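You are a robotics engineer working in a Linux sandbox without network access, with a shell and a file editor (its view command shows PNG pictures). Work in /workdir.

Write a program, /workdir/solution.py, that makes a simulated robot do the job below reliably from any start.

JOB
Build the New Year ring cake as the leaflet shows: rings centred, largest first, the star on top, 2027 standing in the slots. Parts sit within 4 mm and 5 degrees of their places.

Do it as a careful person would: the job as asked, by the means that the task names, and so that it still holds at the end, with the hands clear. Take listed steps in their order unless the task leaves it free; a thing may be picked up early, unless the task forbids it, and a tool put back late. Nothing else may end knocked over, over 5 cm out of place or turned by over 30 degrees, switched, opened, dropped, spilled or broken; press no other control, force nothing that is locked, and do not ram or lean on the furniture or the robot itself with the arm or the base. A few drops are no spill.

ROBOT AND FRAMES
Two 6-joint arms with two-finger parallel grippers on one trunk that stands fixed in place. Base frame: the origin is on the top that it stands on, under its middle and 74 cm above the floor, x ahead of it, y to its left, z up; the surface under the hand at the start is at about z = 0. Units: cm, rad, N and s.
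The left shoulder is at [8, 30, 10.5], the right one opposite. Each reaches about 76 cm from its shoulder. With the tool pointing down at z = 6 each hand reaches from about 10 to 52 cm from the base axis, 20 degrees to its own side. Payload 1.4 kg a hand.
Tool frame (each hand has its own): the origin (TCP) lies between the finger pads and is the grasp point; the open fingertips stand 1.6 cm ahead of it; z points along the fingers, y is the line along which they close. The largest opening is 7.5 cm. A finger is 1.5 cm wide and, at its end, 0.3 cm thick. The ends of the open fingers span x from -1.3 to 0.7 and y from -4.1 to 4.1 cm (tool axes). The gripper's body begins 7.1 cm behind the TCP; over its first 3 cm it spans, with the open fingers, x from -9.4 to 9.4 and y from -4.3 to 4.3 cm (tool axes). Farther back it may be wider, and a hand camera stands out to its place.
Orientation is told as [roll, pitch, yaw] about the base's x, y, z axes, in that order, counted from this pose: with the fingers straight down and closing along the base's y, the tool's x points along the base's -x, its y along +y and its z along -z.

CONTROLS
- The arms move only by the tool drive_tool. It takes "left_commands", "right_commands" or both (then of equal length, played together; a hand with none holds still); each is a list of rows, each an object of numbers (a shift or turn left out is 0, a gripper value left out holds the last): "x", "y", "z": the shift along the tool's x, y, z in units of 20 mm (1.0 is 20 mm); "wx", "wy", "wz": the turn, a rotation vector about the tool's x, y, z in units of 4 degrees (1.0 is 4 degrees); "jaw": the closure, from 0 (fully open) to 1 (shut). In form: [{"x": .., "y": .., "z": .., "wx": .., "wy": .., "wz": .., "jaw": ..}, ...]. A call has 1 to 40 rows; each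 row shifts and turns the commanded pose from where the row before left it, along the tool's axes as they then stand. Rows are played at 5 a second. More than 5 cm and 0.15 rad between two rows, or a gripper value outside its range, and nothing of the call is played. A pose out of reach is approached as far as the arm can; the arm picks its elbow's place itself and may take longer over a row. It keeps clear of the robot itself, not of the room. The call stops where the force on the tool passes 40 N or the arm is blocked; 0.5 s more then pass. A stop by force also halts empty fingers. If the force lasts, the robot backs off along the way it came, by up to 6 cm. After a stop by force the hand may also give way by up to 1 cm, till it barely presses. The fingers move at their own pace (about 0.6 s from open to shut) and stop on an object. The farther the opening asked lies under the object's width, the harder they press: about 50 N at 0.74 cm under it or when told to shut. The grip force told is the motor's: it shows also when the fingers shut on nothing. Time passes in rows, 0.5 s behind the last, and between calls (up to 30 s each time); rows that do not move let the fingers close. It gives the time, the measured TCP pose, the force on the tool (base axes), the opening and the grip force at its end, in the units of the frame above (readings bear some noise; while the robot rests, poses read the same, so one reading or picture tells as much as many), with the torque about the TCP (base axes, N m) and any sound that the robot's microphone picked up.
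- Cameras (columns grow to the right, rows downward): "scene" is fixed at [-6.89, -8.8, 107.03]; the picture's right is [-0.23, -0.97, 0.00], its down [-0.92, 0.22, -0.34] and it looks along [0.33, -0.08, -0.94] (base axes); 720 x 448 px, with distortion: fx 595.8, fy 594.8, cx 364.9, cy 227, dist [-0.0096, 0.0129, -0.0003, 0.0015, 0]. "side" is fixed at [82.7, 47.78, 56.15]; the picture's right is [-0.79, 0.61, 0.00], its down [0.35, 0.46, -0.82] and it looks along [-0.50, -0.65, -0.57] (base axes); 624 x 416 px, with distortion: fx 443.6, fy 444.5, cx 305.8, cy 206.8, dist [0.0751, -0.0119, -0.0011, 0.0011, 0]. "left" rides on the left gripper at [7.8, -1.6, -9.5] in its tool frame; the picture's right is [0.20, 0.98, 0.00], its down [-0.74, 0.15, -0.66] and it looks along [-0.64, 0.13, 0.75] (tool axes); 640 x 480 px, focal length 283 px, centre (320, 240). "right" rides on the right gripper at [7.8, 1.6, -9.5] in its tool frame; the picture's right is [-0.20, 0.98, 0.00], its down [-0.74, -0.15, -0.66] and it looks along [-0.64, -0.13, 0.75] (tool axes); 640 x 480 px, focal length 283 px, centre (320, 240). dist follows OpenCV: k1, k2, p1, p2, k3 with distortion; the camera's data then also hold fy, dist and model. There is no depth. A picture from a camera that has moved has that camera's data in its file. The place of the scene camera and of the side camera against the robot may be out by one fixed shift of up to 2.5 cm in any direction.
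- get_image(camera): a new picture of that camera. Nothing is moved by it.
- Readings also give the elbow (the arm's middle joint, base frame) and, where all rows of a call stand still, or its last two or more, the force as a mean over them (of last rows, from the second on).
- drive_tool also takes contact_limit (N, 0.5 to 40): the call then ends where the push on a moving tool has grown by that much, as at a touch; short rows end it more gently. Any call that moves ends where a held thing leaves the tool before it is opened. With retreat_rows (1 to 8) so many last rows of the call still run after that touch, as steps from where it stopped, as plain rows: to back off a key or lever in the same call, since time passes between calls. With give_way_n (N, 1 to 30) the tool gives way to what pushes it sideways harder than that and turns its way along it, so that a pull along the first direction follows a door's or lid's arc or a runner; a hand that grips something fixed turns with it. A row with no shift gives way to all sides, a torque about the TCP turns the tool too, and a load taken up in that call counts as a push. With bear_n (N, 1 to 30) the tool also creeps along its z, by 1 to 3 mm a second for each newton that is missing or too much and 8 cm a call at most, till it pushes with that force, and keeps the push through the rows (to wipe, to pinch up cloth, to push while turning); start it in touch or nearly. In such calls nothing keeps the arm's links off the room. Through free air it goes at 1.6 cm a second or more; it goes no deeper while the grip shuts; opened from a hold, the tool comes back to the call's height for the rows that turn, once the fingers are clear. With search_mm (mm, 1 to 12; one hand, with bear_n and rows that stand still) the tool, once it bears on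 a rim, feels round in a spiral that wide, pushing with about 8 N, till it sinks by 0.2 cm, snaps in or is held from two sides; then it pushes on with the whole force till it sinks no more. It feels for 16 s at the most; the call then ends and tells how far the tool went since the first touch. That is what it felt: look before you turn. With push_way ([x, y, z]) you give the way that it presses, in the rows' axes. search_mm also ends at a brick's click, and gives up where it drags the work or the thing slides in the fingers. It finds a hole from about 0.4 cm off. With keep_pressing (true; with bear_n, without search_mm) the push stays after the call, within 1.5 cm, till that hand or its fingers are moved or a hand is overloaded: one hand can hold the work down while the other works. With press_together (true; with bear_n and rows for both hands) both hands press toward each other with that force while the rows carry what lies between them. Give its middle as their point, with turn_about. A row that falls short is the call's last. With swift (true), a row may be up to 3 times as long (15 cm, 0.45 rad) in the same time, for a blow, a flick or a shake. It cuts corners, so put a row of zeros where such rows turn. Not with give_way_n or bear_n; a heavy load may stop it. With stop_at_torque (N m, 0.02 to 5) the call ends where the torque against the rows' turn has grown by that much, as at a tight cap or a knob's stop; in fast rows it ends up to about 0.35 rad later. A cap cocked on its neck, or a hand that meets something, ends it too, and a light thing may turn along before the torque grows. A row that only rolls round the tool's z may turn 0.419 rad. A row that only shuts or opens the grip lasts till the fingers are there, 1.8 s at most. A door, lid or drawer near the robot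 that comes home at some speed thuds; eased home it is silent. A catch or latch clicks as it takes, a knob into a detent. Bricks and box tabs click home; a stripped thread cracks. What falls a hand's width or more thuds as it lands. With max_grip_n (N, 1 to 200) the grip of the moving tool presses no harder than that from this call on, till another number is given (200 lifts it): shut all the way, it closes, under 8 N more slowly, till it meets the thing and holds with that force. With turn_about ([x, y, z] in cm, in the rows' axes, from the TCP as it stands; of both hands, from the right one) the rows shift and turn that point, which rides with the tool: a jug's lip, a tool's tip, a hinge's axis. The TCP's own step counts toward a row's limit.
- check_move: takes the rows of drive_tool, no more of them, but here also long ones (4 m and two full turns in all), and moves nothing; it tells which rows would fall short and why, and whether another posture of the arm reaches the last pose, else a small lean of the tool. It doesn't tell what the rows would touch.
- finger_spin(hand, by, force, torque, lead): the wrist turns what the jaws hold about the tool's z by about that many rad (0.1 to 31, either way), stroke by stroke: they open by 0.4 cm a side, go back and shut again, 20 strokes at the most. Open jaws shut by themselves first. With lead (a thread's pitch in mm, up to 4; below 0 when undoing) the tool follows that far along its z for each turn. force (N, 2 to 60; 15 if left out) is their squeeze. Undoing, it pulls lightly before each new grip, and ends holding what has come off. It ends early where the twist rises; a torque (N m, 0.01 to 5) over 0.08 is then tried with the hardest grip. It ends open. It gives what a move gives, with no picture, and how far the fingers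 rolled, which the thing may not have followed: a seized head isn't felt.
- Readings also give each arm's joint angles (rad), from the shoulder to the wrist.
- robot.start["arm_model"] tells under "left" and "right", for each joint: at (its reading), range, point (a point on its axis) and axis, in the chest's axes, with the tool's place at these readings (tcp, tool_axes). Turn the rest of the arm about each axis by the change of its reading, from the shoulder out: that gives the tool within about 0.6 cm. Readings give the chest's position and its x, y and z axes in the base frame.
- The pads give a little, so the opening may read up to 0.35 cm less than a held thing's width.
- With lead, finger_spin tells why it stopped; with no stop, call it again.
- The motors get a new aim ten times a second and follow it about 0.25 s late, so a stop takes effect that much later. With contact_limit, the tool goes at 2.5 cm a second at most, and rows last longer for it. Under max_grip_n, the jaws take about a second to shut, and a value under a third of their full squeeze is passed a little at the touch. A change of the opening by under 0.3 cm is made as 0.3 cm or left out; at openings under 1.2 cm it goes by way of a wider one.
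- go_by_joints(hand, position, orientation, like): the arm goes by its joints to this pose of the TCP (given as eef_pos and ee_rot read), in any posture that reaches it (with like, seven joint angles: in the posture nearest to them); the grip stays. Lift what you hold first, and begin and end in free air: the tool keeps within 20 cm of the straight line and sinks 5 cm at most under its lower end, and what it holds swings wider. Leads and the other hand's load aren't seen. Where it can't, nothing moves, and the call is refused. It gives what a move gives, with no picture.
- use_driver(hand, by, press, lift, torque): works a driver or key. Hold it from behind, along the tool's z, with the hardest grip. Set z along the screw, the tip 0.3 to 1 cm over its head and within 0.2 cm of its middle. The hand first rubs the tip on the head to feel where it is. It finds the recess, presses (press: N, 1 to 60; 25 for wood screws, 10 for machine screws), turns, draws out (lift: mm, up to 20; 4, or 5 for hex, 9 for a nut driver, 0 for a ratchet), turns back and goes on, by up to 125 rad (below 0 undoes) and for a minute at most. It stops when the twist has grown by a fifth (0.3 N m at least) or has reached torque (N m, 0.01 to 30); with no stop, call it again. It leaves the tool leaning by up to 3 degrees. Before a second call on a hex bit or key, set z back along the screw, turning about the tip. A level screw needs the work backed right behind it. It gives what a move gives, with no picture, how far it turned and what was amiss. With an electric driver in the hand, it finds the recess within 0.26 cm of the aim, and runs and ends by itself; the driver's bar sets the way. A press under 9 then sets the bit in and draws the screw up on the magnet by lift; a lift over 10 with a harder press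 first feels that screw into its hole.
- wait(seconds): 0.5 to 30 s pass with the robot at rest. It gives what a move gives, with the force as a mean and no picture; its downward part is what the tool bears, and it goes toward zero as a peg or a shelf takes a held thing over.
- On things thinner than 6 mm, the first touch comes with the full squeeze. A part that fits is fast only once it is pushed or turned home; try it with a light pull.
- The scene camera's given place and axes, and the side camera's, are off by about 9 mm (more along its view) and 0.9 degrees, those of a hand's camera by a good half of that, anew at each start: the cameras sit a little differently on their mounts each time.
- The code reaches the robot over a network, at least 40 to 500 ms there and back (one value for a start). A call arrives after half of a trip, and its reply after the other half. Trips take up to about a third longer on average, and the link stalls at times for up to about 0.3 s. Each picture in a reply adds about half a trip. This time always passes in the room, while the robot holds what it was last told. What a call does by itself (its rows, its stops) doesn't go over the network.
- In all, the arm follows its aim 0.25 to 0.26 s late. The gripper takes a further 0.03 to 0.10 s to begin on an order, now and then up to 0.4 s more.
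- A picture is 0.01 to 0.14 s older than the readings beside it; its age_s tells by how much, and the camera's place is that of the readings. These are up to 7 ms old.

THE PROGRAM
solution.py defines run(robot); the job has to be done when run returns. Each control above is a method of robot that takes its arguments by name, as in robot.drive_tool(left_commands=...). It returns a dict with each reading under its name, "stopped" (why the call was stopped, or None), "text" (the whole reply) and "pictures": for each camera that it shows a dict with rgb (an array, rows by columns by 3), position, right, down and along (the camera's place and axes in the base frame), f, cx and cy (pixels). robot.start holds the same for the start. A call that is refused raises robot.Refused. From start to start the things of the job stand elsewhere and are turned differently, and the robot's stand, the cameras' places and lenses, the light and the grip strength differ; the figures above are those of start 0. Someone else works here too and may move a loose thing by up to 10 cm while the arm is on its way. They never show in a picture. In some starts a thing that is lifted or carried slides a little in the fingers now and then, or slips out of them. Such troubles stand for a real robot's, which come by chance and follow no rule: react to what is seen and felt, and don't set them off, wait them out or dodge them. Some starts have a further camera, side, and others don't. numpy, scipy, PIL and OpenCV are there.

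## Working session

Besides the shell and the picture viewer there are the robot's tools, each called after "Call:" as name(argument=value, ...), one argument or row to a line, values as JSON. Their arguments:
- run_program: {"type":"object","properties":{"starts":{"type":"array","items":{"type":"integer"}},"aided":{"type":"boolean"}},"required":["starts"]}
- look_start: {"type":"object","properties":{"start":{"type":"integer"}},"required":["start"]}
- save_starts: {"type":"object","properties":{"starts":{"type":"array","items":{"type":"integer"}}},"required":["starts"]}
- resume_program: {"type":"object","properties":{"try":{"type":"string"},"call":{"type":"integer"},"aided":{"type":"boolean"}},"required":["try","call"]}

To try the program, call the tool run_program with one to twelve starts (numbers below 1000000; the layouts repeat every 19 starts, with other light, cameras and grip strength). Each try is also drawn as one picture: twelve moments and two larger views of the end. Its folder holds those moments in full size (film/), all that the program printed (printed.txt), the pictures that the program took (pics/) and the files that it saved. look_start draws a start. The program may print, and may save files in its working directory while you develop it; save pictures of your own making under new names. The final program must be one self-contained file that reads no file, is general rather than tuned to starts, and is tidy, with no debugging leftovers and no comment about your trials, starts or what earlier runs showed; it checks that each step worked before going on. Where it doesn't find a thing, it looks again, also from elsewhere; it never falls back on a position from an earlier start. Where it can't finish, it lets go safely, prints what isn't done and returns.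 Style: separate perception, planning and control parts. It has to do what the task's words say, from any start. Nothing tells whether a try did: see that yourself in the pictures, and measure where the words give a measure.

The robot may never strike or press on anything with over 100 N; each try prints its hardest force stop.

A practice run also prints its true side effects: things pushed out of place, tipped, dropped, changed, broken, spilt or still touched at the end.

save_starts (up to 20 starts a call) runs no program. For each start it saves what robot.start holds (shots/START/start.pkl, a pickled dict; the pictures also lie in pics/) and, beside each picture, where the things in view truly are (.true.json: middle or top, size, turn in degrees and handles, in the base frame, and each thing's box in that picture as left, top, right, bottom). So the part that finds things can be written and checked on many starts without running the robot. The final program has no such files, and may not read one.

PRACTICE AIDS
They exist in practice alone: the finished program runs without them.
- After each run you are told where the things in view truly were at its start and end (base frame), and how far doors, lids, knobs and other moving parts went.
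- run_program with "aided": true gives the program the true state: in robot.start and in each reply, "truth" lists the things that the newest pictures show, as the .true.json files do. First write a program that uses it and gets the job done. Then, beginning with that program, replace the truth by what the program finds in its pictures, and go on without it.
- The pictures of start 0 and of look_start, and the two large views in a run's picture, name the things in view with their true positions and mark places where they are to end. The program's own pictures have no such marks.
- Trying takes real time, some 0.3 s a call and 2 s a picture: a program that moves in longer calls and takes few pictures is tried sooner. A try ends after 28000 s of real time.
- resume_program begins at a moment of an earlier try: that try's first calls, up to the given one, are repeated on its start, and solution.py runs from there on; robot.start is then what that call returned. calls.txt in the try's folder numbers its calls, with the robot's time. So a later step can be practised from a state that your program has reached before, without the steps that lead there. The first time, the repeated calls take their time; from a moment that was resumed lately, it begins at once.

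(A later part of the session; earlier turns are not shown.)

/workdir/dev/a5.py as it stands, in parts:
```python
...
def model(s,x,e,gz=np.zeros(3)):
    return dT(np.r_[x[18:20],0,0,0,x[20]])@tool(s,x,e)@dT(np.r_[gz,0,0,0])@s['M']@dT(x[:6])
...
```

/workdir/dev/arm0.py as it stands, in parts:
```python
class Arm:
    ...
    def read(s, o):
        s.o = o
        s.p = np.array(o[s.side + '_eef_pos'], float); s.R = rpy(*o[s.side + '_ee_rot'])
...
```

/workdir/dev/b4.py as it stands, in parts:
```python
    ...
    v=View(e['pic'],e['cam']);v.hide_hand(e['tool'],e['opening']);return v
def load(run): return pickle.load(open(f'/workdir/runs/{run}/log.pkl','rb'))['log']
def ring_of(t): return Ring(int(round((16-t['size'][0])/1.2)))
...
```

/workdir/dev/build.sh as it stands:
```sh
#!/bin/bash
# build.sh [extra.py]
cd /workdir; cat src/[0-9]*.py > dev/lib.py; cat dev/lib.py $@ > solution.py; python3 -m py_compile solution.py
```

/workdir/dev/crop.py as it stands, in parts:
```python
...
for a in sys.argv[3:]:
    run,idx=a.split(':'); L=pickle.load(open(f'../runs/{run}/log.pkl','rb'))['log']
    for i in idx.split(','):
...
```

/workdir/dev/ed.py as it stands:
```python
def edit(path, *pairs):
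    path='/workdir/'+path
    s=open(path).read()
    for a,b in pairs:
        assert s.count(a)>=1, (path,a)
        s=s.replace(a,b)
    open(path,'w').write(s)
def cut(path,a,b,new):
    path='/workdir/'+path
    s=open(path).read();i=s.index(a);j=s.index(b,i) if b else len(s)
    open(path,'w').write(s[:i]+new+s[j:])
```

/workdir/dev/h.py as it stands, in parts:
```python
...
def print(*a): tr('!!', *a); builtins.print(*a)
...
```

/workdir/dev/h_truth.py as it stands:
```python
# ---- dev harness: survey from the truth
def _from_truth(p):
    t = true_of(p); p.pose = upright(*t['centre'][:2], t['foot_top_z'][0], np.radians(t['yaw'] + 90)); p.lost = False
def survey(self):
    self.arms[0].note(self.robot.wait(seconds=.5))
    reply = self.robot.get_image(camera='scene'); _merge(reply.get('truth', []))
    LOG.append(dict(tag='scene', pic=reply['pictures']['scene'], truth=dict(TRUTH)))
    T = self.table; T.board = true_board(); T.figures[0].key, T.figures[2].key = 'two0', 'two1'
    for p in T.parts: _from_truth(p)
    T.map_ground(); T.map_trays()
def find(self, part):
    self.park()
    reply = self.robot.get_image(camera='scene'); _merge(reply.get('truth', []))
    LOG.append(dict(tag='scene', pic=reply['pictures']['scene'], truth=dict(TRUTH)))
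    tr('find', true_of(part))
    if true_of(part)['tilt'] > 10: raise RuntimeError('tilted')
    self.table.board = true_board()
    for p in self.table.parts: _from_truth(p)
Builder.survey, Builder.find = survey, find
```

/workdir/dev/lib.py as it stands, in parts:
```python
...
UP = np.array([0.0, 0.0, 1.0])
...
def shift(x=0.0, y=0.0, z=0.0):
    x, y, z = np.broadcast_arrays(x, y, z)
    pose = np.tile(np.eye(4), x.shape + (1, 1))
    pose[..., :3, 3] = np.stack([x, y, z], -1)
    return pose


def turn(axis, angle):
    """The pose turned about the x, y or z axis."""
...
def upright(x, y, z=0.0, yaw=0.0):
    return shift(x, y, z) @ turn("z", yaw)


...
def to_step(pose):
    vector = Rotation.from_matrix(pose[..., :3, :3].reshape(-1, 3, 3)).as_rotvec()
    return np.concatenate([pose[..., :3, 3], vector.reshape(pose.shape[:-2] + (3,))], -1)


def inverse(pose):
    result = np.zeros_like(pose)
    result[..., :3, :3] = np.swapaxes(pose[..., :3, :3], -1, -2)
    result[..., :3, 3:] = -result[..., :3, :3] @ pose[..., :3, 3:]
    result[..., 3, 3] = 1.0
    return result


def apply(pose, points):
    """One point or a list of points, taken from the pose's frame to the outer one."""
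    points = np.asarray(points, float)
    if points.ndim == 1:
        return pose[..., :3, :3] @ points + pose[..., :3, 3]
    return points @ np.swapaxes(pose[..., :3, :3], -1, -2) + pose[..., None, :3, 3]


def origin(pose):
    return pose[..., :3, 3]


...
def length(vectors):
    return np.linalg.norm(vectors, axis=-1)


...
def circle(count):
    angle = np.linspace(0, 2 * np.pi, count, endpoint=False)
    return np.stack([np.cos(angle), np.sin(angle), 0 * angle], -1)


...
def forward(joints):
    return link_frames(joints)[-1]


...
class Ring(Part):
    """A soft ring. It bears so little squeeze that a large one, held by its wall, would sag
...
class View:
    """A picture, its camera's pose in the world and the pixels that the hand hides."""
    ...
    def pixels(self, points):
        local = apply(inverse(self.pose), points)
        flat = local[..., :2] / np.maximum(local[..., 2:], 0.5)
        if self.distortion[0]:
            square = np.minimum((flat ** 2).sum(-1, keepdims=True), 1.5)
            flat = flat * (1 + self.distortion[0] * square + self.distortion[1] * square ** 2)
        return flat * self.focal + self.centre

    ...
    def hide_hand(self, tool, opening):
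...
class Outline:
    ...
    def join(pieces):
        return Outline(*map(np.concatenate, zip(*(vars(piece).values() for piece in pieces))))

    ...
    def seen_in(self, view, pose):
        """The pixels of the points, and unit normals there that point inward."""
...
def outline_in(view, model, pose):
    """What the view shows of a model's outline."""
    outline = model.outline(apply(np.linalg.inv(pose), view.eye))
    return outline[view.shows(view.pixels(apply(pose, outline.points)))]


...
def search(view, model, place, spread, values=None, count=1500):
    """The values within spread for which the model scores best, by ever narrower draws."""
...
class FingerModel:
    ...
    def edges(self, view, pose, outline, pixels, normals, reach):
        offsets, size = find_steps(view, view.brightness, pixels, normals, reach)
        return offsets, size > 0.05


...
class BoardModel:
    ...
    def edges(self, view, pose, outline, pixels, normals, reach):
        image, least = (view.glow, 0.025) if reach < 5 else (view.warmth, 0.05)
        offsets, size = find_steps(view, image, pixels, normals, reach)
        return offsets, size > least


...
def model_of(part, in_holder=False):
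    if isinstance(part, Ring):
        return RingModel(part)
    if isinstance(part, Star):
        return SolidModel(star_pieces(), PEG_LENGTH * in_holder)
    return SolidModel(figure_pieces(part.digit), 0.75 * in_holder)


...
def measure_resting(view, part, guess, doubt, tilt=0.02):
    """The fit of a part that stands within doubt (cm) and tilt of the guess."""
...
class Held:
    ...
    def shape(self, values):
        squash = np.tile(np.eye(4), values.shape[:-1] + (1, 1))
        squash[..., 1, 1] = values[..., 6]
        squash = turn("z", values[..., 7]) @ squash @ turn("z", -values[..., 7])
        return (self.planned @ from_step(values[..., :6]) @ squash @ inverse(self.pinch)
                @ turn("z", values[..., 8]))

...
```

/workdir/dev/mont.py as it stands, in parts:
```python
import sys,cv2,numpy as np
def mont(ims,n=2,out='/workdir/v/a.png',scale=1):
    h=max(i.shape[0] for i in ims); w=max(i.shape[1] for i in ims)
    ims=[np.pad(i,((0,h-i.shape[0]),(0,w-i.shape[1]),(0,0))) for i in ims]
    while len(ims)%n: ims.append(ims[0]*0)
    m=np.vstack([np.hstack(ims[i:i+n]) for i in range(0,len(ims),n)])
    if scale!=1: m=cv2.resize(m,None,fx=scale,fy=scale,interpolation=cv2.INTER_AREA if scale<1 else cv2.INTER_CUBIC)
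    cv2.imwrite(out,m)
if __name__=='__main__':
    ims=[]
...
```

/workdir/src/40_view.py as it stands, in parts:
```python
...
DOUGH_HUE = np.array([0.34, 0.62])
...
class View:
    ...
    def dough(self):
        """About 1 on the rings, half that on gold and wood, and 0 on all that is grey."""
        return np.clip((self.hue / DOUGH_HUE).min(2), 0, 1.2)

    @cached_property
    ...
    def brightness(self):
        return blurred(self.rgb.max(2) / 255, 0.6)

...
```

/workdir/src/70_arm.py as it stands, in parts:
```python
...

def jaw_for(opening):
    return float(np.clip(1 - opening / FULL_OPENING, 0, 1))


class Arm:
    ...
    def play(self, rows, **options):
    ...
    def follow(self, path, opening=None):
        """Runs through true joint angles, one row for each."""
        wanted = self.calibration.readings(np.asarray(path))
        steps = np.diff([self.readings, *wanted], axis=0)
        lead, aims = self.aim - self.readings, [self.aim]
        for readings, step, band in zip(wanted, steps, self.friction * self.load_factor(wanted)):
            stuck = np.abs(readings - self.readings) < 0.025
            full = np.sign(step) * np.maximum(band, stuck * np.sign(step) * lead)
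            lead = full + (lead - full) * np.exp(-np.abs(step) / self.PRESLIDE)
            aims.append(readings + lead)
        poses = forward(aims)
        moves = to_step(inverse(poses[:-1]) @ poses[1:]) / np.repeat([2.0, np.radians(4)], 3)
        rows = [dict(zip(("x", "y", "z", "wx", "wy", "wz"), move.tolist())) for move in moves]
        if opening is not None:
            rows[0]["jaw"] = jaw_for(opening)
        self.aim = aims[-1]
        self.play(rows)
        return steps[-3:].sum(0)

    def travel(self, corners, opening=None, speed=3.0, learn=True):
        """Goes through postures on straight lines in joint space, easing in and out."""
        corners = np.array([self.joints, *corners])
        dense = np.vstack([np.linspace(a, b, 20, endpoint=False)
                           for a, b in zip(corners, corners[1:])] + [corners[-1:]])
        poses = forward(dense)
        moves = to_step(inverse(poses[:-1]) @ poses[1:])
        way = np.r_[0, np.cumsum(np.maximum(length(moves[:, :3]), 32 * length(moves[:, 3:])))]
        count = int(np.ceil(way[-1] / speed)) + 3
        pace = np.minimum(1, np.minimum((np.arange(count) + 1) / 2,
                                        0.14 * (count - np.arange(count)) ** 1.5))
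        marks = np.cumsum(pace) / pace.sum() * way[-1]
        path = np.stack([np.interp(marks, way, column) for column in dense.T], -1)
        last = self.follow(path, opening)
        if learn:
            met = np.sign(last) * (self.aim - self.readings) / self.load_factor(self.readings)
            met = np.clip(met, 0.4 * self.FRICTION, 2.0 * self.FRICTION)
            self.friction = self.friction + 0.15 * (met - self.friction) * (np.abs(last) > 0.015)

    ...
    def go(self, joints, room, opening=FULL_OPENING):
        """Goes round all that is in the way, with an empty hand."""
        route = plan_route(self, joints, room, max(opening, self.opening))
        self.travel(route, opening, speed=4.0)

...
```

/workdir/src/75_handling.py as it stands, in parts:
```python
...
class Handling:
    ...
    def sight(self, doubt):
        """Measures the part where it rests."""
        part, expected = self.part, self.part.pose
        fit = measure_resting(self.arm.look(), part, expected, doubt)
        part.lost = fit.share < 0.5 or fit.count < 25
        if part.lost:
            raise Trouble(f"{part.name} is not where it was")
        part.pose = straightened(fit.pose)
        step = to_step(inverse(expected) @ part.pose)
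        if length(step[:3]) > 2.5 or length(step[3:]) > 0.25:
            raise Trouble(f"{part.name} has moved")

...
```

```bash
cd /workdir && cat $(ls -d runs/* | tail -1)/trace.txt
```

```text
  42 calibrated right 9 [ 1.   -0.27] [-0.38 -0.35  0.31  1.58 -0.81  2.93]
  42 the 16.0 cm ring right cost 2.5 width 1.5 pitch -0.3 [29.1 12.8  0.4] -> [ 43.5  -20.76   1.2 ]
  48     #10 rest 1.5  0.89/231 step [-0.34  0.19  0.09] err [-0.33  0.18  0.09] T0/0 
  54     #11 rest 0.4  0.79/182 step [ 0.15 -0.08  0.14] err [-0.18  0.1   0.23] T0/0 
  59     #12 held 0.75 1.38/3 [-0.03 -0.03  0.11 -0.01  0.01 -0.    0.89] err [-0.74  0.54  0.23] T0/0 
  66     #13 held 0.61 1.36/2 [-0.03 -0.07  0.04 -0.01 -0.01  0.01  0.89] err [-0.32  0.28  1.04] T66/66 
  72     #14 held 0.79 1.36/3 [-0.03 -0.03  0.01 -0.01 -0.01 -0.    0.89] err [0.09 0.35 0.54] T65/66 OFF [-2.3  -3.74] z-3.1 T66 Y261
  79     #15 held 0.84 1.36/3 [-0.04 -0.03 -0.05  0.    0.02  0.01  0.88] err [ 0.37  0.88 -0.15] T0/0 OFF [-0.1  -0.14] z0.0 T0 Y-76
  82     #16 held 0.85 1.36/2 [-0.03 -0.03 -0.04 -0.    0.01  0.    0.88] err [ 0.37  0.73 -0.01] T0/1 OFF [0.   0.06] z-0.1 T1 Y-76
  87     #17 rest 0.5  0.73/190 step [0.02 0.12 0.05] err [-0.03  0.14  0.05] T0/0 OFF [0.   0.06] z0.0 T0 Y-76
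  87 the 14.8 cm ring right cost 2.3 width 1.5 pitch -0.2 [ 40.2 -57.2   0.4] -> [ 43.5  -20.76   2.6 ]
  91     #18 rest 1.5  0.86/207 step [ 0.02 -0.26  0.09] err [ 0.02 -0.24  0.09] T1/0 
  98     #19 rest 0.4  0.85/188 step [-0.04  0.02 -0.02] err [-0.02 -0.22  0.07] T1/0 
 105     #20 held 0.72 1.33/2 [ 0.02  0.02 -0.15 -0.    0.01  0.01  0.89] err [ 0.62 -0.12  0.  ] T0/0 
 112     #21 held 0.71 1.33/3 [ 0.02 -0.   -0.27 -0.01  0.01  0.02  0.91] err [ 0.42 -0.05  0.65] T66/66 
 117     #22 held 0.69 1.33/3 [ 0.01 -0.   -0.29 -0.    0.01  0.02  0.9 ] err [0.26 0.44 0.37] T64/65 OFF [-4.1  -4.24] z0.3 T65 Y44
 124     #23 held 0.61 1.33/3 [-0.01 -0.02 -0.36 -0.02  0.    0.01  0.89] err [ 0.36  0.65 -0.22] T0/1 OFF [-1.1  -1.24] z0.0 T1 Y45
 129     #24 held 0.52 1.33/3 [-0.   -0.02 -0.42 -0.03  0.    0.01  0.89] err [ 0.38  0.63 -0.19] T1/2 OFF [ 0.2  -0.04] z-0.3 T2 Y45
 135     #25 rest 0.5  0.57/138 step [ 0.05 -0.14 -0.16] err [-0.06 -0.01 -0.16] T0/0 OFF [ 0.2  -0.04] z0.0 T0 Y46
 135 the 13.6 cm ring right cost 2.7 width 1.5 pitch -0.3 [45.4  1.4  0.4] -> [ 43.5  -20.76   4.  ]
 140     #26 rest 1.5  0.78/158 step [-0.02  0.26  0.02] err [-0.02  0.26  0.02] T0/0 
 144     #27 rest 0.4  0.76/158 step [ 0.05 -0.    0.13] err [0.03 0.26 0.14] T0/0 
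 152     #28 held 0.58 1.22/2 [ 0.11 -0.06  0.04 -0.   -0.02  0.02  0.9 ] err [ 0.42 -0.11 -0.15] T0/0 
 159     #29 held 0.63 1.22/3 [ 0.1  -0.03  0.06  0.01 -0.04  0.03  0.89] err [ 0.11 -0.18  0.79] T64/66 
 163     #30 held 0.58 1.22/2 [ 0.1  -0.05  0.12  0.01 -0.04  0.03  0.89] err [ 0.28 -0.47  0.49] T65/66 OFF [-4.6   2.76] z-1.8 T66 Y-15
 169     #31 held 0.36 1.22/2 [ 0.1  -0.05  0.12  0.01 -0.04  0.03  0.89] err [ 0.47 -0.52 -0.07] T2/0 OFF [-1.4   0.86] z0.0 T0 Y2
 172     #32 held 0.39 1.22/2 [ 0.1  -0.05  0.12  0.01 -0.04  0.03  0.89] err [ 0.55 -0.47  0.12] T2/1 OFF [0.   0.16] z-0.1 T1 Y2
 178     #33 rest 0.5  0.56/124 step [-0.03  0.   -0.15] err [-0.01 -0.16 -0.15] T1/0 OFF [0.   0.26] z0.0 T0 Y2
 178 the 12.4 cm ring right cost 1.7 width 1.5 pitch -0.1 [ 25.3 -46.3   0.4] -> [ 43.5  -20.76   5.4 ]
 183     #34 rest 1.5  0.85/182 step [-0.11 -0.34 -0.04] err [-0.11 -0.33 -0.04] T1/0 
 186     #35 rest 0.4  0.86/168 step [ 0.02  0.07 -0.02] err [-0.1  -0.26 -0.06] T0/0 
 191     #36 held 0.80 1.27/4 [-0.04 -0.    0.14 -0.02  0.01  0.03  0.9 ] err [ 0.34  0.02 -0.18] T1/0 
 198     #37 held 0.61 1.24/3 [-0.03 -0.01  0.02  0.    0.03  0.02  0.9 ] err [ 0.36 -0.04  0.45] T60/61 
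 203     #38 held 0.60 1.24/3 [-0.02 -0.01  0.09 -0.    0.03  0.01  0.9 ] err [0.04 0.57 0.3 ] T60/60 OFF [-2.1  -3.94] z-0.6 T60 Y52
 209     #39 held 0.54 1.24/3 [-0.02 -0.03  0.05 -0.02  0.02  0.01  0.9 ] err [ 0.13  0.54 -0.2 ] T0/1 OFF [-0.5  -1.14] z0.0 T1 Y45
 214     #40 held 0.66 1.24/3 [-0.01 -0.05  0.04 -0.04  0.01  0.01  0.89] err [ 0.1   0.5  -0.12] T2/2 OFF [0.1  0.06] z-0.1 T2 Y45
 220     #41 rest 0.5  0.58/123 step [-0.    0.02 -0.18] err [-0.05  0.06 -0.18] T0/0 OFF [0.1  0.06] z0.0 T0 Y45
 220 the 11.2 cm ring right cost 1.6 width 1.5 pitch -0.1 [ 21.6 -61.6   0.4] -> [ 43.5  -20.76   6.8 ]
 224     #42 rest 1.5  0.84/172 step [-0.12 -0.33  0.18] err [-0.11 -0.31  0.18] T1/0 
 231     #43 rest 0.4  0.87/161 step [-0.07  0.07 -0.06] err [-0.17 -0.24  0.11] T1/0 
 238     #44 held 0.86 1.36/3 [-0.08  0.   -0.04 -0.01  0.02 -0.01  0.88] err [ 0.4  -0.21  0.09] T1/0 
 244     #45 held 0.74 1.36/3 [-0.09  0.   -0.12  0.01  0.03 -0.    0.9 ] err [ 0.54 -0.17  0.55] T52/52 
 250     #46 held 0.57 1.36/3 [-0.09 -0.   -0.06  0.02  0.03 -0.01  0.88] err [0.04 0.66 0.29] T51/51 OFF [-0.6  -3.74] z1.7 T51 Y75
 256     #47 held 0.53 1.36/4 [-0.08 -0.01 -0.07 -0.02  0.01 -0.01  0.88] err [ 0.05  0.55 -0.28] T0/0 OFF [-0.3  -1.34] z0.0 T0 Y75
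 262     #48 held 0.57 1.36/3 [-0.08 -0.01 -0.07 -0.03  0.01 -0.01  0.88] err [ 0.1   0.5  -0.15] T1/1 OFF [0.1  0.16] z0.1 T1 Y76
 265     #49 held 0.59 1.36/4 [-0.08 -0.01 -0.06 -0.03  0.   -0.01  0.88] err [ 0.02  0.41 -0.29] T1/1 OFF [0.1  0.16] z0.1 T1 Y76
 270     #50 rest 0.5  0.67/134 step [-0.06  0.21 -0.18] err [-0.12  0.13 -0.18] T0/0 OFF [0.2  0.16] z0.0 T0 Y76
 270 the 11.2 cm ring right cost 0.9 width 1.5 pitch -0.1 [ 43.58 -20.47   6.62] -> [ 43.5  -20.76   6.8 ]
 274     #51 rest 1.5  0.29/59 step [-0.17 -0.74  0.33] err [-0.3  -0.63  0.15] T1/0 
 274 !! the 11.2 cm ring is not where it was
 280 find {'name': 'almond ring', 'centre': [43.7, -20.6, 7.5], 'size': [11.2, 11.2, 1.4], 'yaw': -13.0, 'tilt': 0, 'foot_top_z': [6.8, 8.2]}
 280 the 11.2 cm ring right cost 0.9 width 1.5 pitch -0.1 [ 43.7 -20.6   6.8] -> [ 43.5  -20.76   6.8 ]
 286     #53 rest 1.5  0.28/57 step [-0.32 -0.43  0.22] err [-0.33 -0.43  0.22] T0/0 
 286 !! the 11.2 cm ring is not where it was
 292 find {'name': 'almond ring', 'centre': [43.7, -20.6, 7.5], 'size': [11.2, 11.2, 1.4], 'yaw': -13.0, 'tilt': 0, 'foot_top_z': [6.8, 8.2]}
 320 calibrated left 8 [-2.85 -0.64] [ 1.66 -0.81 -0.26 -5.53  2.53  1.34]
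 320 the 10.0 cm ring left cost 14.5 width 1.5 pitch -0.2 [48.4 16.2  0.4] -> [41.  15.2  0.4]
 328     #64 rest 1.5  0.92/167 step [ 0.02 -0.07  0.02] err [ 0.03 -0.08  0.02] T0/0 
 331     #65 rest 0.4  0.90/155 step [ 0.   -0.12 -0.01] err [ 0.03 -0.19  0.01] T0/0 
 337     #66 held 0.92 1.33/3 [ 0.06 -0.04 -0.1   0.01  0.01  0.02  0.88] err [-0.03 -0.62 -0.11] T1/0 OFF [ 5.   36.96] z-7.8 T0 Y-2
 342     #67 held 0.90 1.31/3 [ 0.07 -0.03 -0.11  0.02 -0.02  0.01  0.88] err [-0.42 -0.51 -0.02] T35/36 OFF [ 4.9  38.06] z-6.8 T36 Y-6
 347     #68 held 0.58 1.31/3 [ 0.08 -0.01 -0.16  0.03 -0.03  0.    0.88] err [-0.34 -0.39 -0.29] T35/37 OFF [-3.1  36.86] z-7.1 T37 Y38
 351     #69 held 0.70 1.31/3 [ 0.08 -0.02 -0.18  0.   -0.01  0.    0.88] err [-0.17 -0.47 -0.3 ] T0/1 OFF [-1.9  36.16] z-7.8 T1 Y42
 355     #70 held 0.71 1.31/3 [ 0.07 -0.03 -0.14  0.01 -0.01  0.    0.88] err [-0.18 -0.41 -0.18] T0/1 OFF [-1.8  36.06] z-7.6 T1 Y42
 361     #71 rest 0.5  0.89/170 step [-0.12 -0.06 -0.22] err [-0.74 -0.2  -0.22] T0/0 OFF [-1.8  36.06] z-7.8 T0 Y42
 366 the 10.0 cm ring right cost 3.7 width 1.5 pitch -0.5 [40.96 15.1   0.18] -> [ 43.5  -20.76   8.2 ]
 373     #72 rest 1.5  0.81/160 step [0.5  0.48 0.23] err [-0.24  0.26  0.01] T0/0 
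 379     #73 rest 0.4  0.78/152 step [0.09 0.05 0.18] err [-0.15  0.32  0.19] T0/0 
 387     #74 held 0.72 1.36/4 [ 0.11 -0.06 -0.07  0.02 -0.01 -0.02  0.87] err [0.3  0.01 0.09] T1/0 
 392     #75 held 0.49 1.36/4 [ 0.17 -0.07 -0.02  0.09 -0.02 -0.03  0.88] err [ 0.36 -0.13  0.41] T31/32 
 397     #76 held 0.56 1.36/4 [ 0.16 -0.03 -0.01  0.09 -0.02 -0.02  0.88] err [ 0.38 -0.66  0.27] T37/37 OFF [-1.6   2.36] z0.1 T37 Y5
 402     #77 held 0.58 1.36/4 [ 0.15 -0.02 -0.02  0.07 -0.01 -0.01  0.87] err [ 0.33 -0.55 -0.2 ] T3/4 OFF [-1.    1.16] z-0.2 T4 Y8
 407     #78 held 0.52 1.36/3 [ 0.13 -0.02 -0.02  0.05  0.   -0.    0.87] err [ 0.28 -0.6  -0.08] T3/2 OFF [-0.2  -0.04] z-0.1 T2 Y8
 410     #79 held 0.54 1.36/4 [ 0.11 -0.01 -0.01  0.05  0.    0.01  0.87] err [ 0.19 -0.65 -0.16] T2/2 OFF [0.   0.06] z0.2 T2 Y8
 416     #80 rest 0.5  0.24/48 step [-0.88 -0.44 -0.75] err [-1.01 -0.36 -0.75] T0/0 OFF [ 0.2  -0.04] z0.0 T0 Y7
 416 !! the 10.0 cm ring is not where it was
 421 !! row 1 steps farther than a row can; nothing moved
 421 !! row 1 steps farther than a row can; nothing moved
 421 !! row 1 steps farther than a row can; nothing moved
 421 !! row 1 steps farther than a row can; nothing moved
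 421 !! row 1 steps farther than a row can; nothing moved
 421 !! row 1 steps farther than a row can; nothing moved
 421 !! row 1 steps farther than a row can; nothing moved
 421 !! row 1 steps farther than a row can; nothing moved
 421 Traceback (most recent call last):
  File "solution.py", line 1904, in run
    try: b.build()
         ~~~~~~~^^
  File "solution.py", line 1774, in build
    self.place(part)
    ~~~~~~~~~~^^^^^^
  File "solution.py", line 1798, in place
    raise Trouble(f"{part.name} could not be put in its place")
<run_path>.Trouble: the 10.0 cm ring could not be put in its place

 424 END the 16.0 cm ring OFF [0.   0.06] z0.0 T0 Y-76
 424 END the 14.8 cm ring OFF [ 0.2  -0.14] z0.0 T0 Y46
 424 END the 13.6 cm ring OFF [0.   0.26] z0.0 T0 Y2
 424 END the 12.4 cm ring OFF [0.1  0.06] z0.0 T0 Y45
 424 END the 11.2 cm ring OFF [0.2  0.16] z0.0 T0 Y76
 424 END the 10.0 cm ring OFF [ 0.2  -0.04] z0.0 T0 Y7
 424 END the 8.8 cm ring OFF [-14.4   33.56] z-9.2 T0 Y-1
 424 END the 7.6 cm ring OFF [ -3.3  -36.44] z-10.6 T0 Y6
 424 END the 6.4 cm ring OFF [ 1.9  22.16] z-12.0 T0 Y-1
 424 END the 5.2 cm ring OFF [-18.2  -25.54] z-13.4 T0 Y6
 424 END the star OFF [-18.1   18.56] z-13.8 T0 Y-1
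 424 END a figure 2 OFF [-10.32  -4.44] z-0.4 T0 Y2
 424 END a figure 0 OFF [ -9.71 -11.43] z-0.4 T0 Y2
 424 END a figure 2 OFF [-10.1   -0.41] z-0.4 T0 Y2
 424 END a figure 7 OFF [-10.88  16.5 ] z-0.4 T0 Y2
 424 cpu 23
```

```bash
cd /workdir/dev && cat mont.py && cat > v1.py <<'EOF'
from lib import *
import pickle,sys,glob
from mont import mont
np.set_printoptions(precision=2,suppress=True,linewidth=170)
def load(run):
    d=glob.glob(f'/workdir/runs/{run}*')[0] if '_' not in str(run) else f'/workdir/runs/{run}'
    return pickle.load(open(d+'/log.pkl','rb'))['log']
def pic_of(e):
    p=e['pic']
    return dict(p,rgb=cv2.imdecode(p['rgb'],1)) if p['rgb'].ndim<3 else p
def view_of(e):
    v=View(pic_of(e),e['cam']);v.hide_hand(e['tool'],e['opening']);return v
def draw(v,model,pose,im=None,k=2,col=None):
    if im is None: im=cv2.resize(v.rgb[:,:,::-1].astype('u1'),None,fx=k,fy=k,interpolation=cv2.INTER_CUBIC)
    o=outline_in(v,model,pose)
    if len(o.points)==0: return im
    px,n=o.seen_in(v,pose);d,f=model.edges(v,pose,o,px,n,2);ok=f&(np.abs(d)<2*model.roughness)
    for p,s in zip(px,ok):
        cv2.circle(im,tuple(((p+.5)*k-.5).round().astype(int).tolist()),1,col or ((0,255,0) if s else (255,0,255)),-1)
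    return im
def tile(ims,cols,path='/workdir/v/a.png'):
    h=max(i.shape[0] for i in ims);w=max(i.shape[1] for i in ims);rows=-(-len(ims)//cols)
    out=np.zeros((rows*h,cols*w,3),'u1')
    for k,i in enumerate(ims): out[k//cols*h:k//cols*h+i.shape[0],k%cols*w:k%cols*w+i.shape[1]]=i
    cv2.imwrite(path,out)
if __name__=='__main__':
    L=load(sys.argv[1]);ims=[]
    for i in map(int,sys.argv[2:]):
        im=np.ascontiguousarray(pic_of(L[i])['rgb'][:,:,::-1]);cv2.putText(im,str(i),(5,20),0,.7,(0,255,255),2);ims.append(im)
    tile(ims,2 if len(ims)<5 else 3)
EOF
python3 v1.py 024 50 51 79 80
```

```text
import sys,cv2,numpy as np
def mont(ims,n=2,out='/workdir/v/a.png',scale=1):
    h=max(i.shape[0] for i in ims); w=max(i.shape[1] for i in ims)
    ims=[np.pad(i,((0,h-i.shape[0]),(0,w-i.shape[1]),(0,0))) for i in ims]
    while len(ims)%n: ims.append(ims[0]*0)
    m=np.vstack([np.hstack(ims[i:i+n]) for i in range(0,len(ims),n)])
    if scale!=1: m=cv2.resize(m,None,fx=scale,fy=scale,interpolation=cv2.INTER_AREA if scale<1 else cv2.INTER_CUBIC)
    cv2.imwrite(out,m)
if __name__=='__main__':
    ims=[]
    for f in sys.argv[3:]:
        i=cv2.imread(f); cv2.putText(i,f.split('/')[-1],(5,i.shape[0]-8),0,0.7,(0,255,0),2); ims.append(i)
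    mont(ims,int(sys.argv[1]),scale=float(sys.argv[2]))
```

View /workdir/v/a.png

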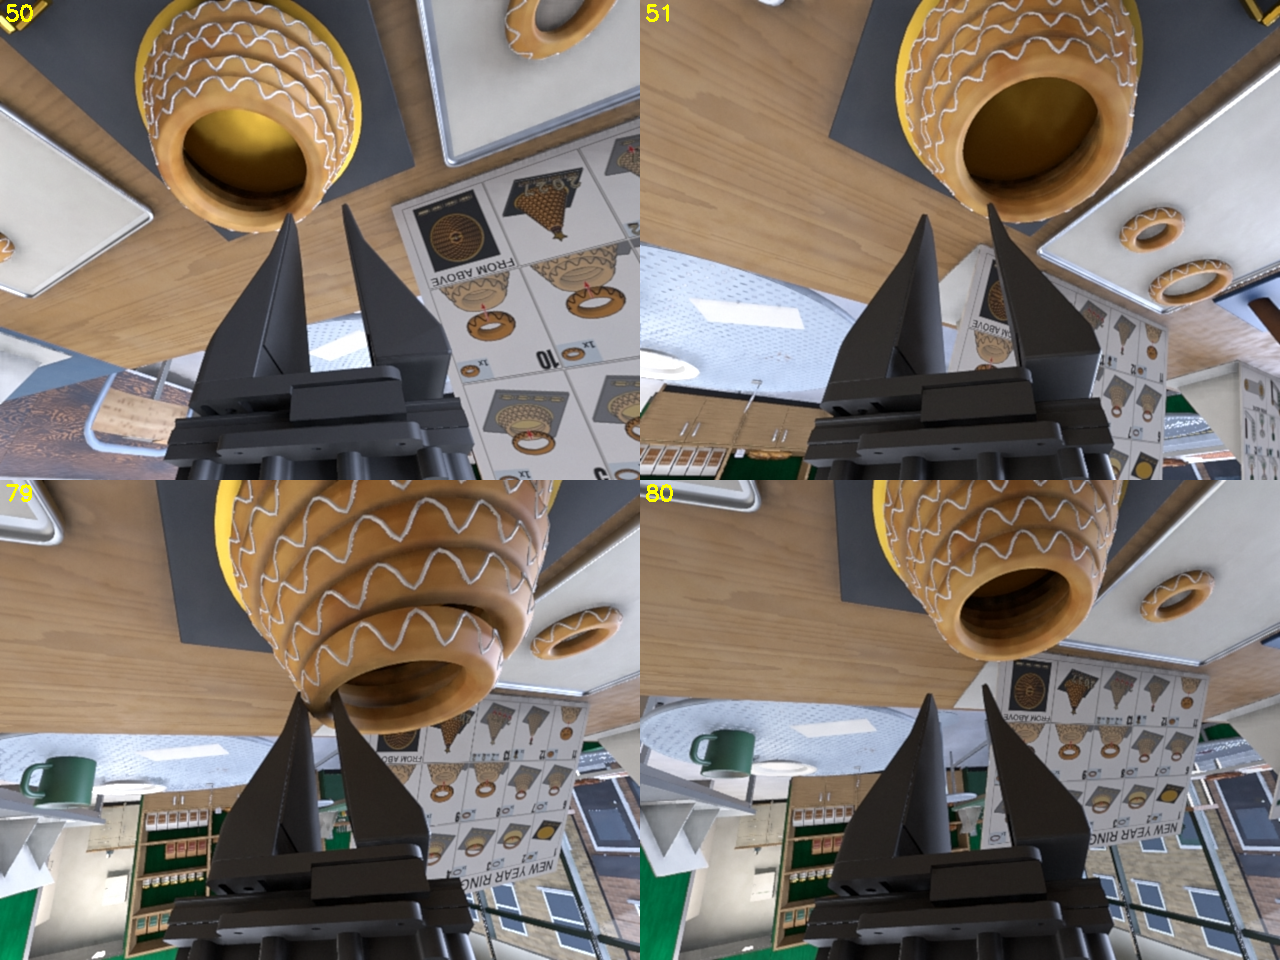

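```bash
cd /workdir && cat > /tmp/e2.py <<'EOF'
import sys; sys.path.insert(0,'/workdir/dev')
from ed import *
cut('src/70_arm.py','''        poses = forward(aims)
''','''        rows = [dict(''','''        moves = steps_along(aims)
        if length(moves[:, 3:]).max() > 0.14 or length(moves[:, :3]).max() > 4.8:
            moves = steps_along(np.vstack([np.linspace(a, b, 3)[:-1] for a, b
                                           in zip(aims, aims[1:])] + aims[-1:]))
        moves /= np.repeat([2.0, np.radians(4)], 3)
''')
edit('src/70_arm.py',('''        self.aim = aims[-1]
        self.play(rows)
''','''        self.play(rows)
        self.aim = aims[-1]
'''),('''        poses = forward(dense)
        moves = to_step(inverse(poses[:-1]) @ poses[1:])
''','''        moves = steps_along(dense)
'''),('''def jaw_for(''','''def steps_along(path):
    """The tool's steps from one posture to the next, along its own axes."""
    poses = forward(path)
    return to_step(inverse(poses[:-1]) @ poses[1:])


def jaw_for('''),('speed=4.0','speed=3.7'))
EOF
python3 /tmp/e2.py; dev/build.sh; cd dev; cat > r1.py <<'EOF'
# resting ring benchmark
from v1 import *
import time
def true_pose(e,p):
    B=e['truth']['slate cake board'];Bt=upright(*B['centre'][:2],0,np.radians(B['yaw']+90))
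    t=e['truth']['almond ring%.1f'%(2*p.radius)]
    return e['board']@inverse(Bt)@shift(*t['centre'][:2],t['centre'][2]-.7),t
R=[Ring(i) for i in range(10)]
def cases(runs):
    for r in runs:
        for i,e in enumerate(load(r)):
            if e['tag']=='sight' and e['part']<10:
                p=R[e['part']];P,t=true_pose(e,p)
                if t['tilt']<3: yield r,i,e,p,P
if __name__=='__main__':
    rng=np.random.default_rng(0);res={0:[],1:[]}
    for r,i,e,p,P in cases(sys.argv[1:]):
        v=view_of(e);on=int(P[2,3]>2);out=[]
        for doubt,sig in ((.5,.2),(1.5,.8),(1.5,.2)):
            f=measure_resting(v,p,shift(*rng.normal(size=2)*sig)@P,doubt);d=origin(f.pose)-origin(P)
            out.append('%.2f/%3d %s'%(f.share,f.count,d));res[on].append((f.share,*d))
        if on or min(x[0] for x in res[on][-3:])<.6: print(r,i,p.level,*out)
    for k in res:
        a=np.array(res[k]);print(k,len(a),'share',np.percentile(a[:,0],[0,10,50]),'xy',np.percentile(length(a[:,1:3]),[50,90,100]),'z',np.percentile(a[:,3],[0,10,50,90,100]))
EOF
python3 r1.py 024
```

```text
024 25 1 0.57/139 [-0.06 -0.02 -0.15] 0.57/139 [-0.06 -0.02 -0.16] 0.57/139 [-0.06 -0.02 -0.16]
024 33 2 0.54/120 [-0.01 -0.16 -0.17] 0.55/122 [-0.01 -0.17 -0.16] 0.55/122 [-0.01 -0.18 -0.15]
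024 41 3 0.59/125 [-0.05  0.06 -0.17] 0.60/128 [-0.05  0.06 -0.18] 0.60/128 [-0.05  0.06 -0.17]
024 50 4 0.65/130 [-0.13  0.13 -0.18] 0.20/ 43 [-1.7   2.29 -0.17] 0.18/ 37 [-1.96  2.18 -0.21]
024 51 4 0.29/ 60 [-0.27 -0.62  0.2 ] 0.29/ 60 [-0.31 -0.64  0.23] 0.29/ 60 [-0.29 -0.63  0.21]
024 53 4 0.29/ 60 [-0.33 -0.41  0.2 ] 0.30/ 61 [-0.33 -0.46  0.21] 0.31/ 63 [-0.3  -0.41  0.11]
024 80 5 0.61/122 [ 0.13  0.03 -0.24] 0.61/121 [ 0.14  0.03 -0.24] 0.29/ 58 [-0.35 -0.35  0.01]
0 48 share [0.75 0.77 0.85] xy [0.28 0.39 0.77] z [-0.21 -0.06  0.08  0.19  0.23]
1 21 share [0.18 0.29 0.55] xy [0.18 0.71 2.93] z [-0.24 -0.21 -0.16  0.21  0.23]
```

```bash
cd /workdir/dev && cat > r2.py <<'EOF'
from r1 import *
L=load(sys.argv[1]);ims=[]
for i in map(int,sys.argv[2:]):
    e=L[i];v=view_of(e);p=R[e['part']];P,t=true_pose(e,p)
    f=measure_resting(v,p,P,.1)
    print(i,f.share,origin(f.pose)-origin(P))
    c=v.pixels(apply(P,.7*UP));k=3
    im=draw(v,model_of(p),f.pose@turn('z',f.values[5]),k=k)
    x0,y0=int(max(c[0]-130,0)),int(max(c[1]-100,0))
    ims.append(im[y0*k:(y0+200)*k,x0*k:(x0+260)*k])
tile(ims,2)
EOF
python3 r2.py 024 25 41 51 80
```

```text
25 0.5737704918032787 [-0.06 -0.02 -0.15]
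41 0.5943396226415094 [-0.05  0.05 -0.18]
51 0.6048780487804878 [-0.03 -0.09 -0.22]
80 0.6161616161616161 [ 0.08 -0.01 -0.19]
```

View /workdir/v/a.png

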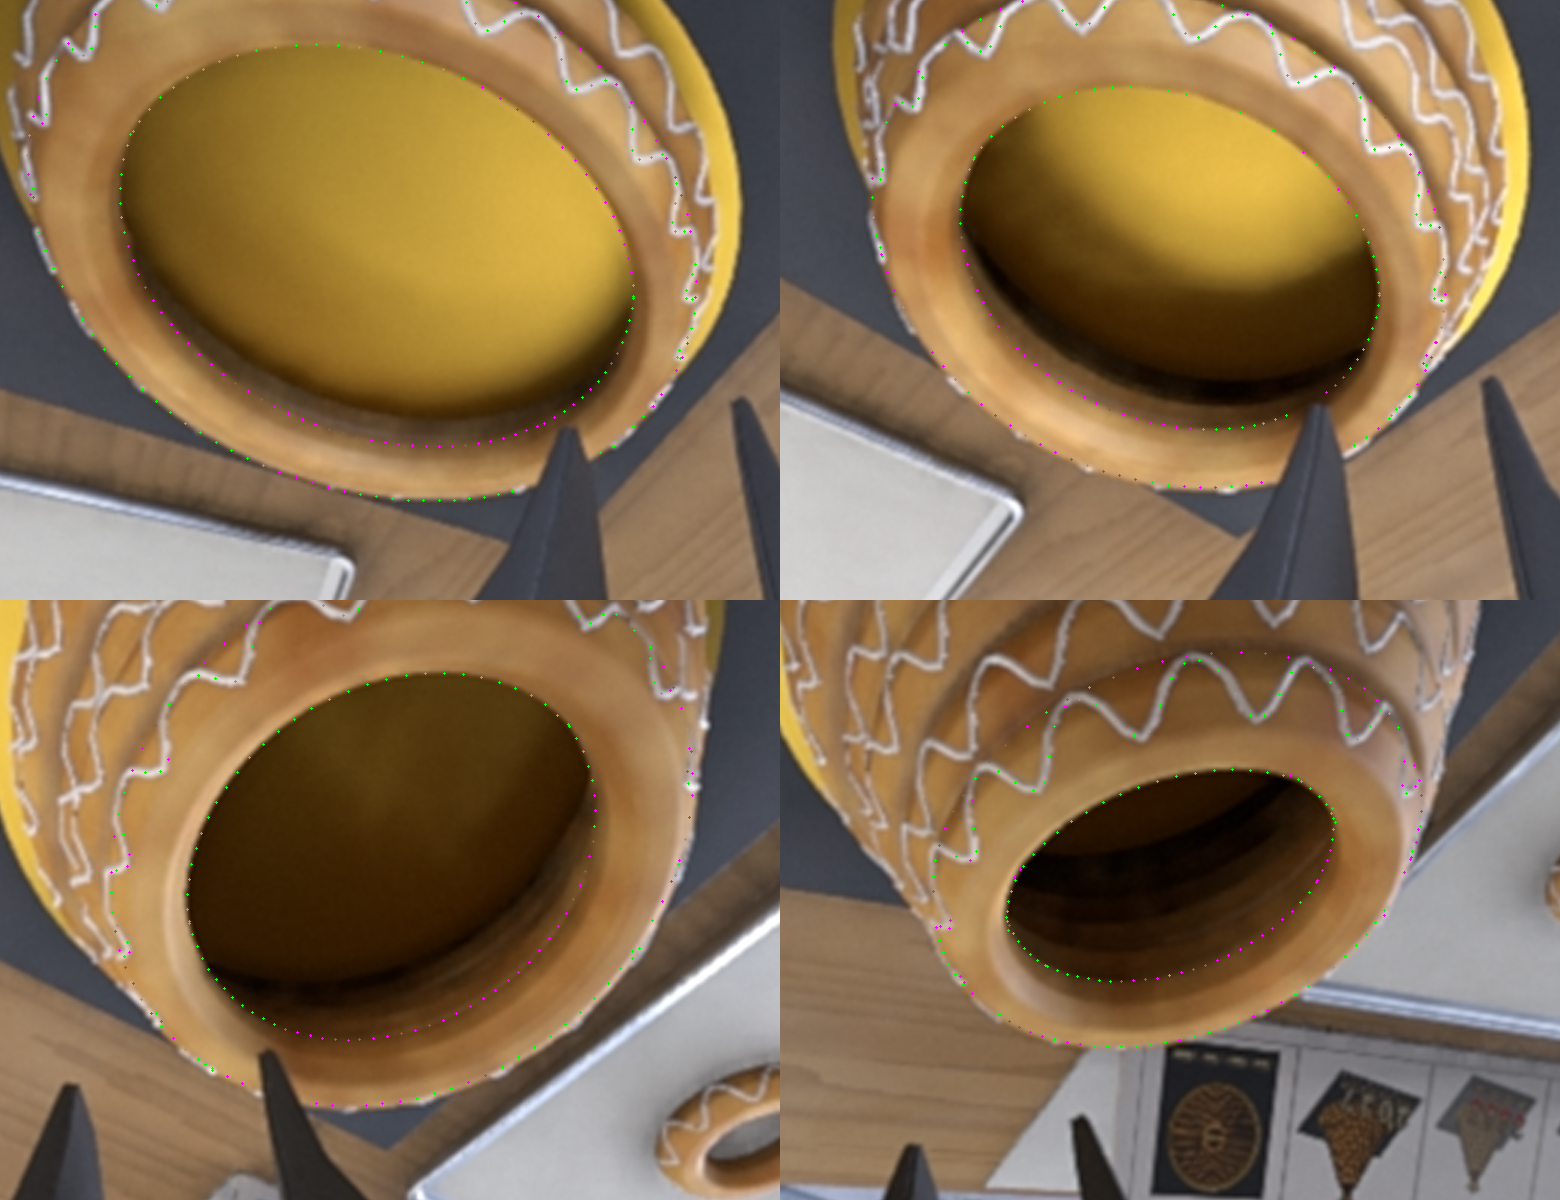

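```bash
cd /workdir && cat > /tmp/e3.py <<'EOF'
import sys; sys.path.insert(0,'/workdir/dev')
from ed import *
edit('src/40_view.py',('''        """About 1 on the rings, half that on gold and wood, and 0 on all that is grey."""
        return np.clip((self.hue / DOUGH_HUE).min(2), 0, 1.2)
''','''        """About 1 on the rings, half that on gold and wood, and 0 on grey and in deep shade."""
        tint = np.clip((self.hue / DOUGH_HUE).min(2), 0, 1.2)
        lit = np.percentile(self.brightness[tint >= np.percentile(tint, 90)], 70)
        return tint * np.clip(2 * self.brightness / lit - 0.5, 0, 1)
'''))
EOF
python3 /tmp/e3.py; dev/build.sh; cd dev; python3 r1.py 024;  cat > r3.py <<'EOF'
from r1 import *
L=load(sys.argv[1]);ims=[]
for i in map(int,sys.argv[2:]):
    v=view_of(L[i]);ims.append(cv2.cvtColor((v.dough*200).astype('u1'),cv2.COLOR_GRAY2BGR))
tile(ims,2)
EOF
python3 r3.py 024 25 41 51 80
```

```text
024 25 1 0.57/139 [-0.06 -0.02 -0.16] 0.57/138 [-0.06 -0.02 -0.16] 0.57/139 [-0.06 -0.02 -0.16]
024 33 2 0.56/123 [-0.01 -0.16 -0.16] 0.55/122 [-0.01 -0.17 -0.16] 0.55/122 [-0.01 -0.17 -0.16]
024 41 3 0.58/124 [-0.05  0.06 -0.18] 0.60/128 [-0.05  0.06 -0.18] 0.60/127 [-0.05  0.06 -0.17]
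024 50 4 0.65/131 [-0.13  0.13 -0.18] 0.65/131 [-0.12  0.13 -0.18] 0.65/130 [-0.12  0.13 -0.18]
024 51 4 0.62/128 [-0.04 -0.1  -0.21] 0.62/127 [-0.04 -0.1  -0.2 ] 0.62/127 [-0.04 -0.1  -0.2 ]
024 53 4 0.63/130 [-0.11  0.14 -0.23] 0.63/130 [-0.11  0.14 -0.24] 0.63/130 [-0.11  0.14 -0.24]
024 80 5 0.61/121 [ 0.14  0.03 -0.24] 0.61/121 [ 0.13  0.03 -0.24] 0.61/122 [ 0.13  0.03 -0.24]
0 48 share [0.75 0.77 0.85] xy [0.28 0.39 0.77] z [-0.21 -0.06  0.08  0.19  0.23]
1 21 share [0.55 0.56 0.61] xy [0.14 0.18 0.18] z [-0.24 -0.24 -0.18 -0.16 -0.16]
```

View /workdir/v/a.png

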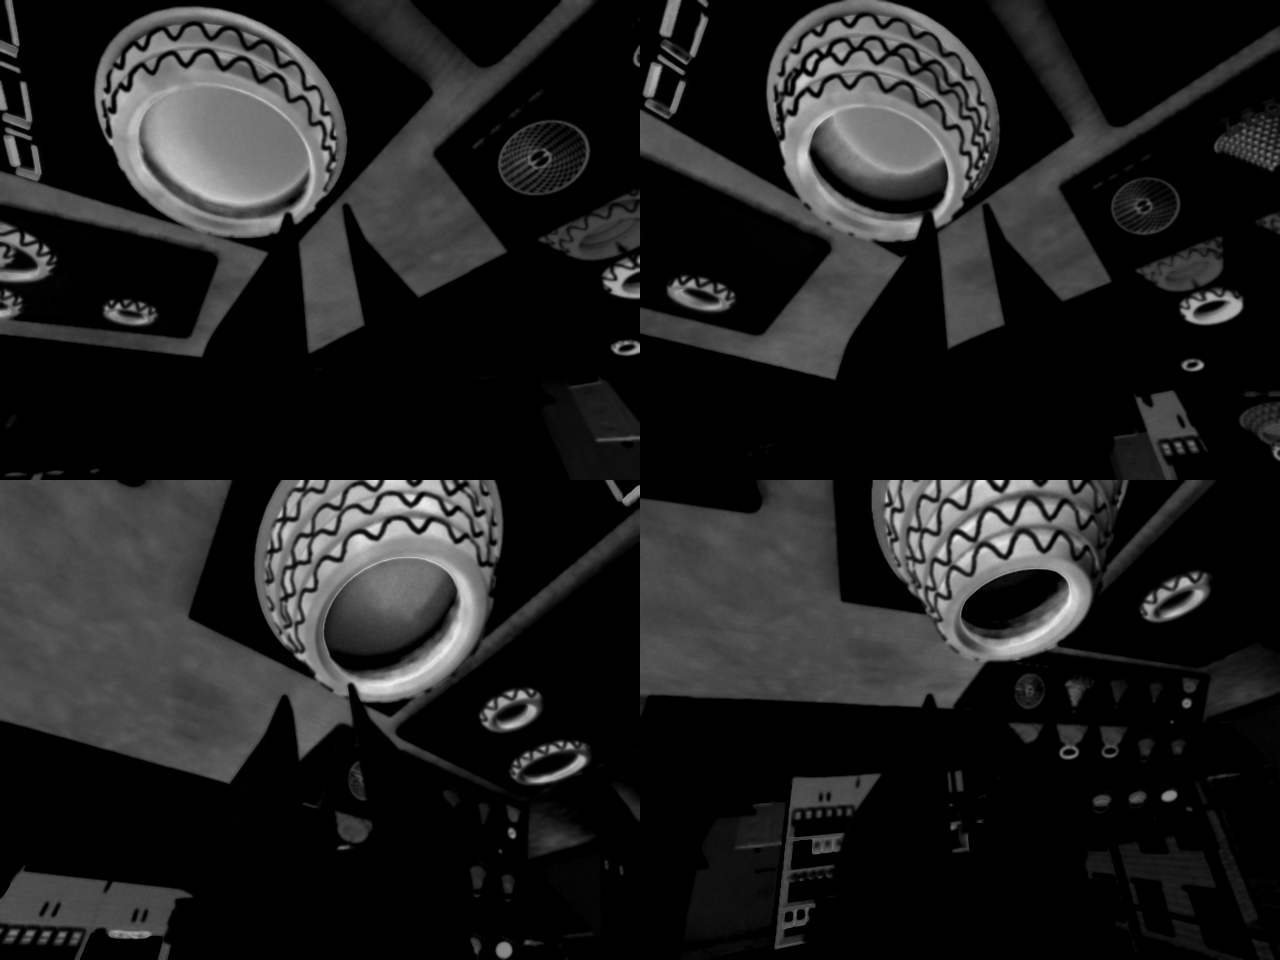

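```bash
cd /workdir && sed -i 's/part.lost = fit.share < 0.5 or/part.lost = fit.share < 0.45 or/' src/75_handling.py && dev/build.sh dev/h.py dev/h_truth.py && cat > dev/sum.sh <<'EOF'
#!/bin/bash
# sum.sh run-prefix : condensed traces
for d in /workdir/runs/$1*; do echo "== $(basename $d)"; grep -E '!!|MOVED|find|Error|calibrated' $d/trace.txt | cut -c1-170
python3 - $d <<'PY'
import sys,re,numpy as np
L=open(sys.argv[1]+'/trace.txt').read().split('\n')
o=[]
for l in L:
    m=re.search(r'END .*OFF \[(.*)\] z(\S+) T(\d+) Y(\S+)',l)
    if m:
        d=np.hypot(*map(float,m[1].split()));y=(int(m[4])+90)%180-90
        o.append('%.0f'%(10*d)+('z'+m[2] if abs(float(m[2]))>.15 else '')+('T'+m[3] if int(m[3])>1 else '')+('Y%d'%y if 'ring' not in l and abs(y)>1 else ''))
print('END mm:',' '.join(o),'| moves',sum(' cost ' in l for l in L),'lowers',sum('lowered' in l for l in L),L[-2])
PY
done
EOF
chmod +x dev/sum.sh
```

```text
(no output)
```

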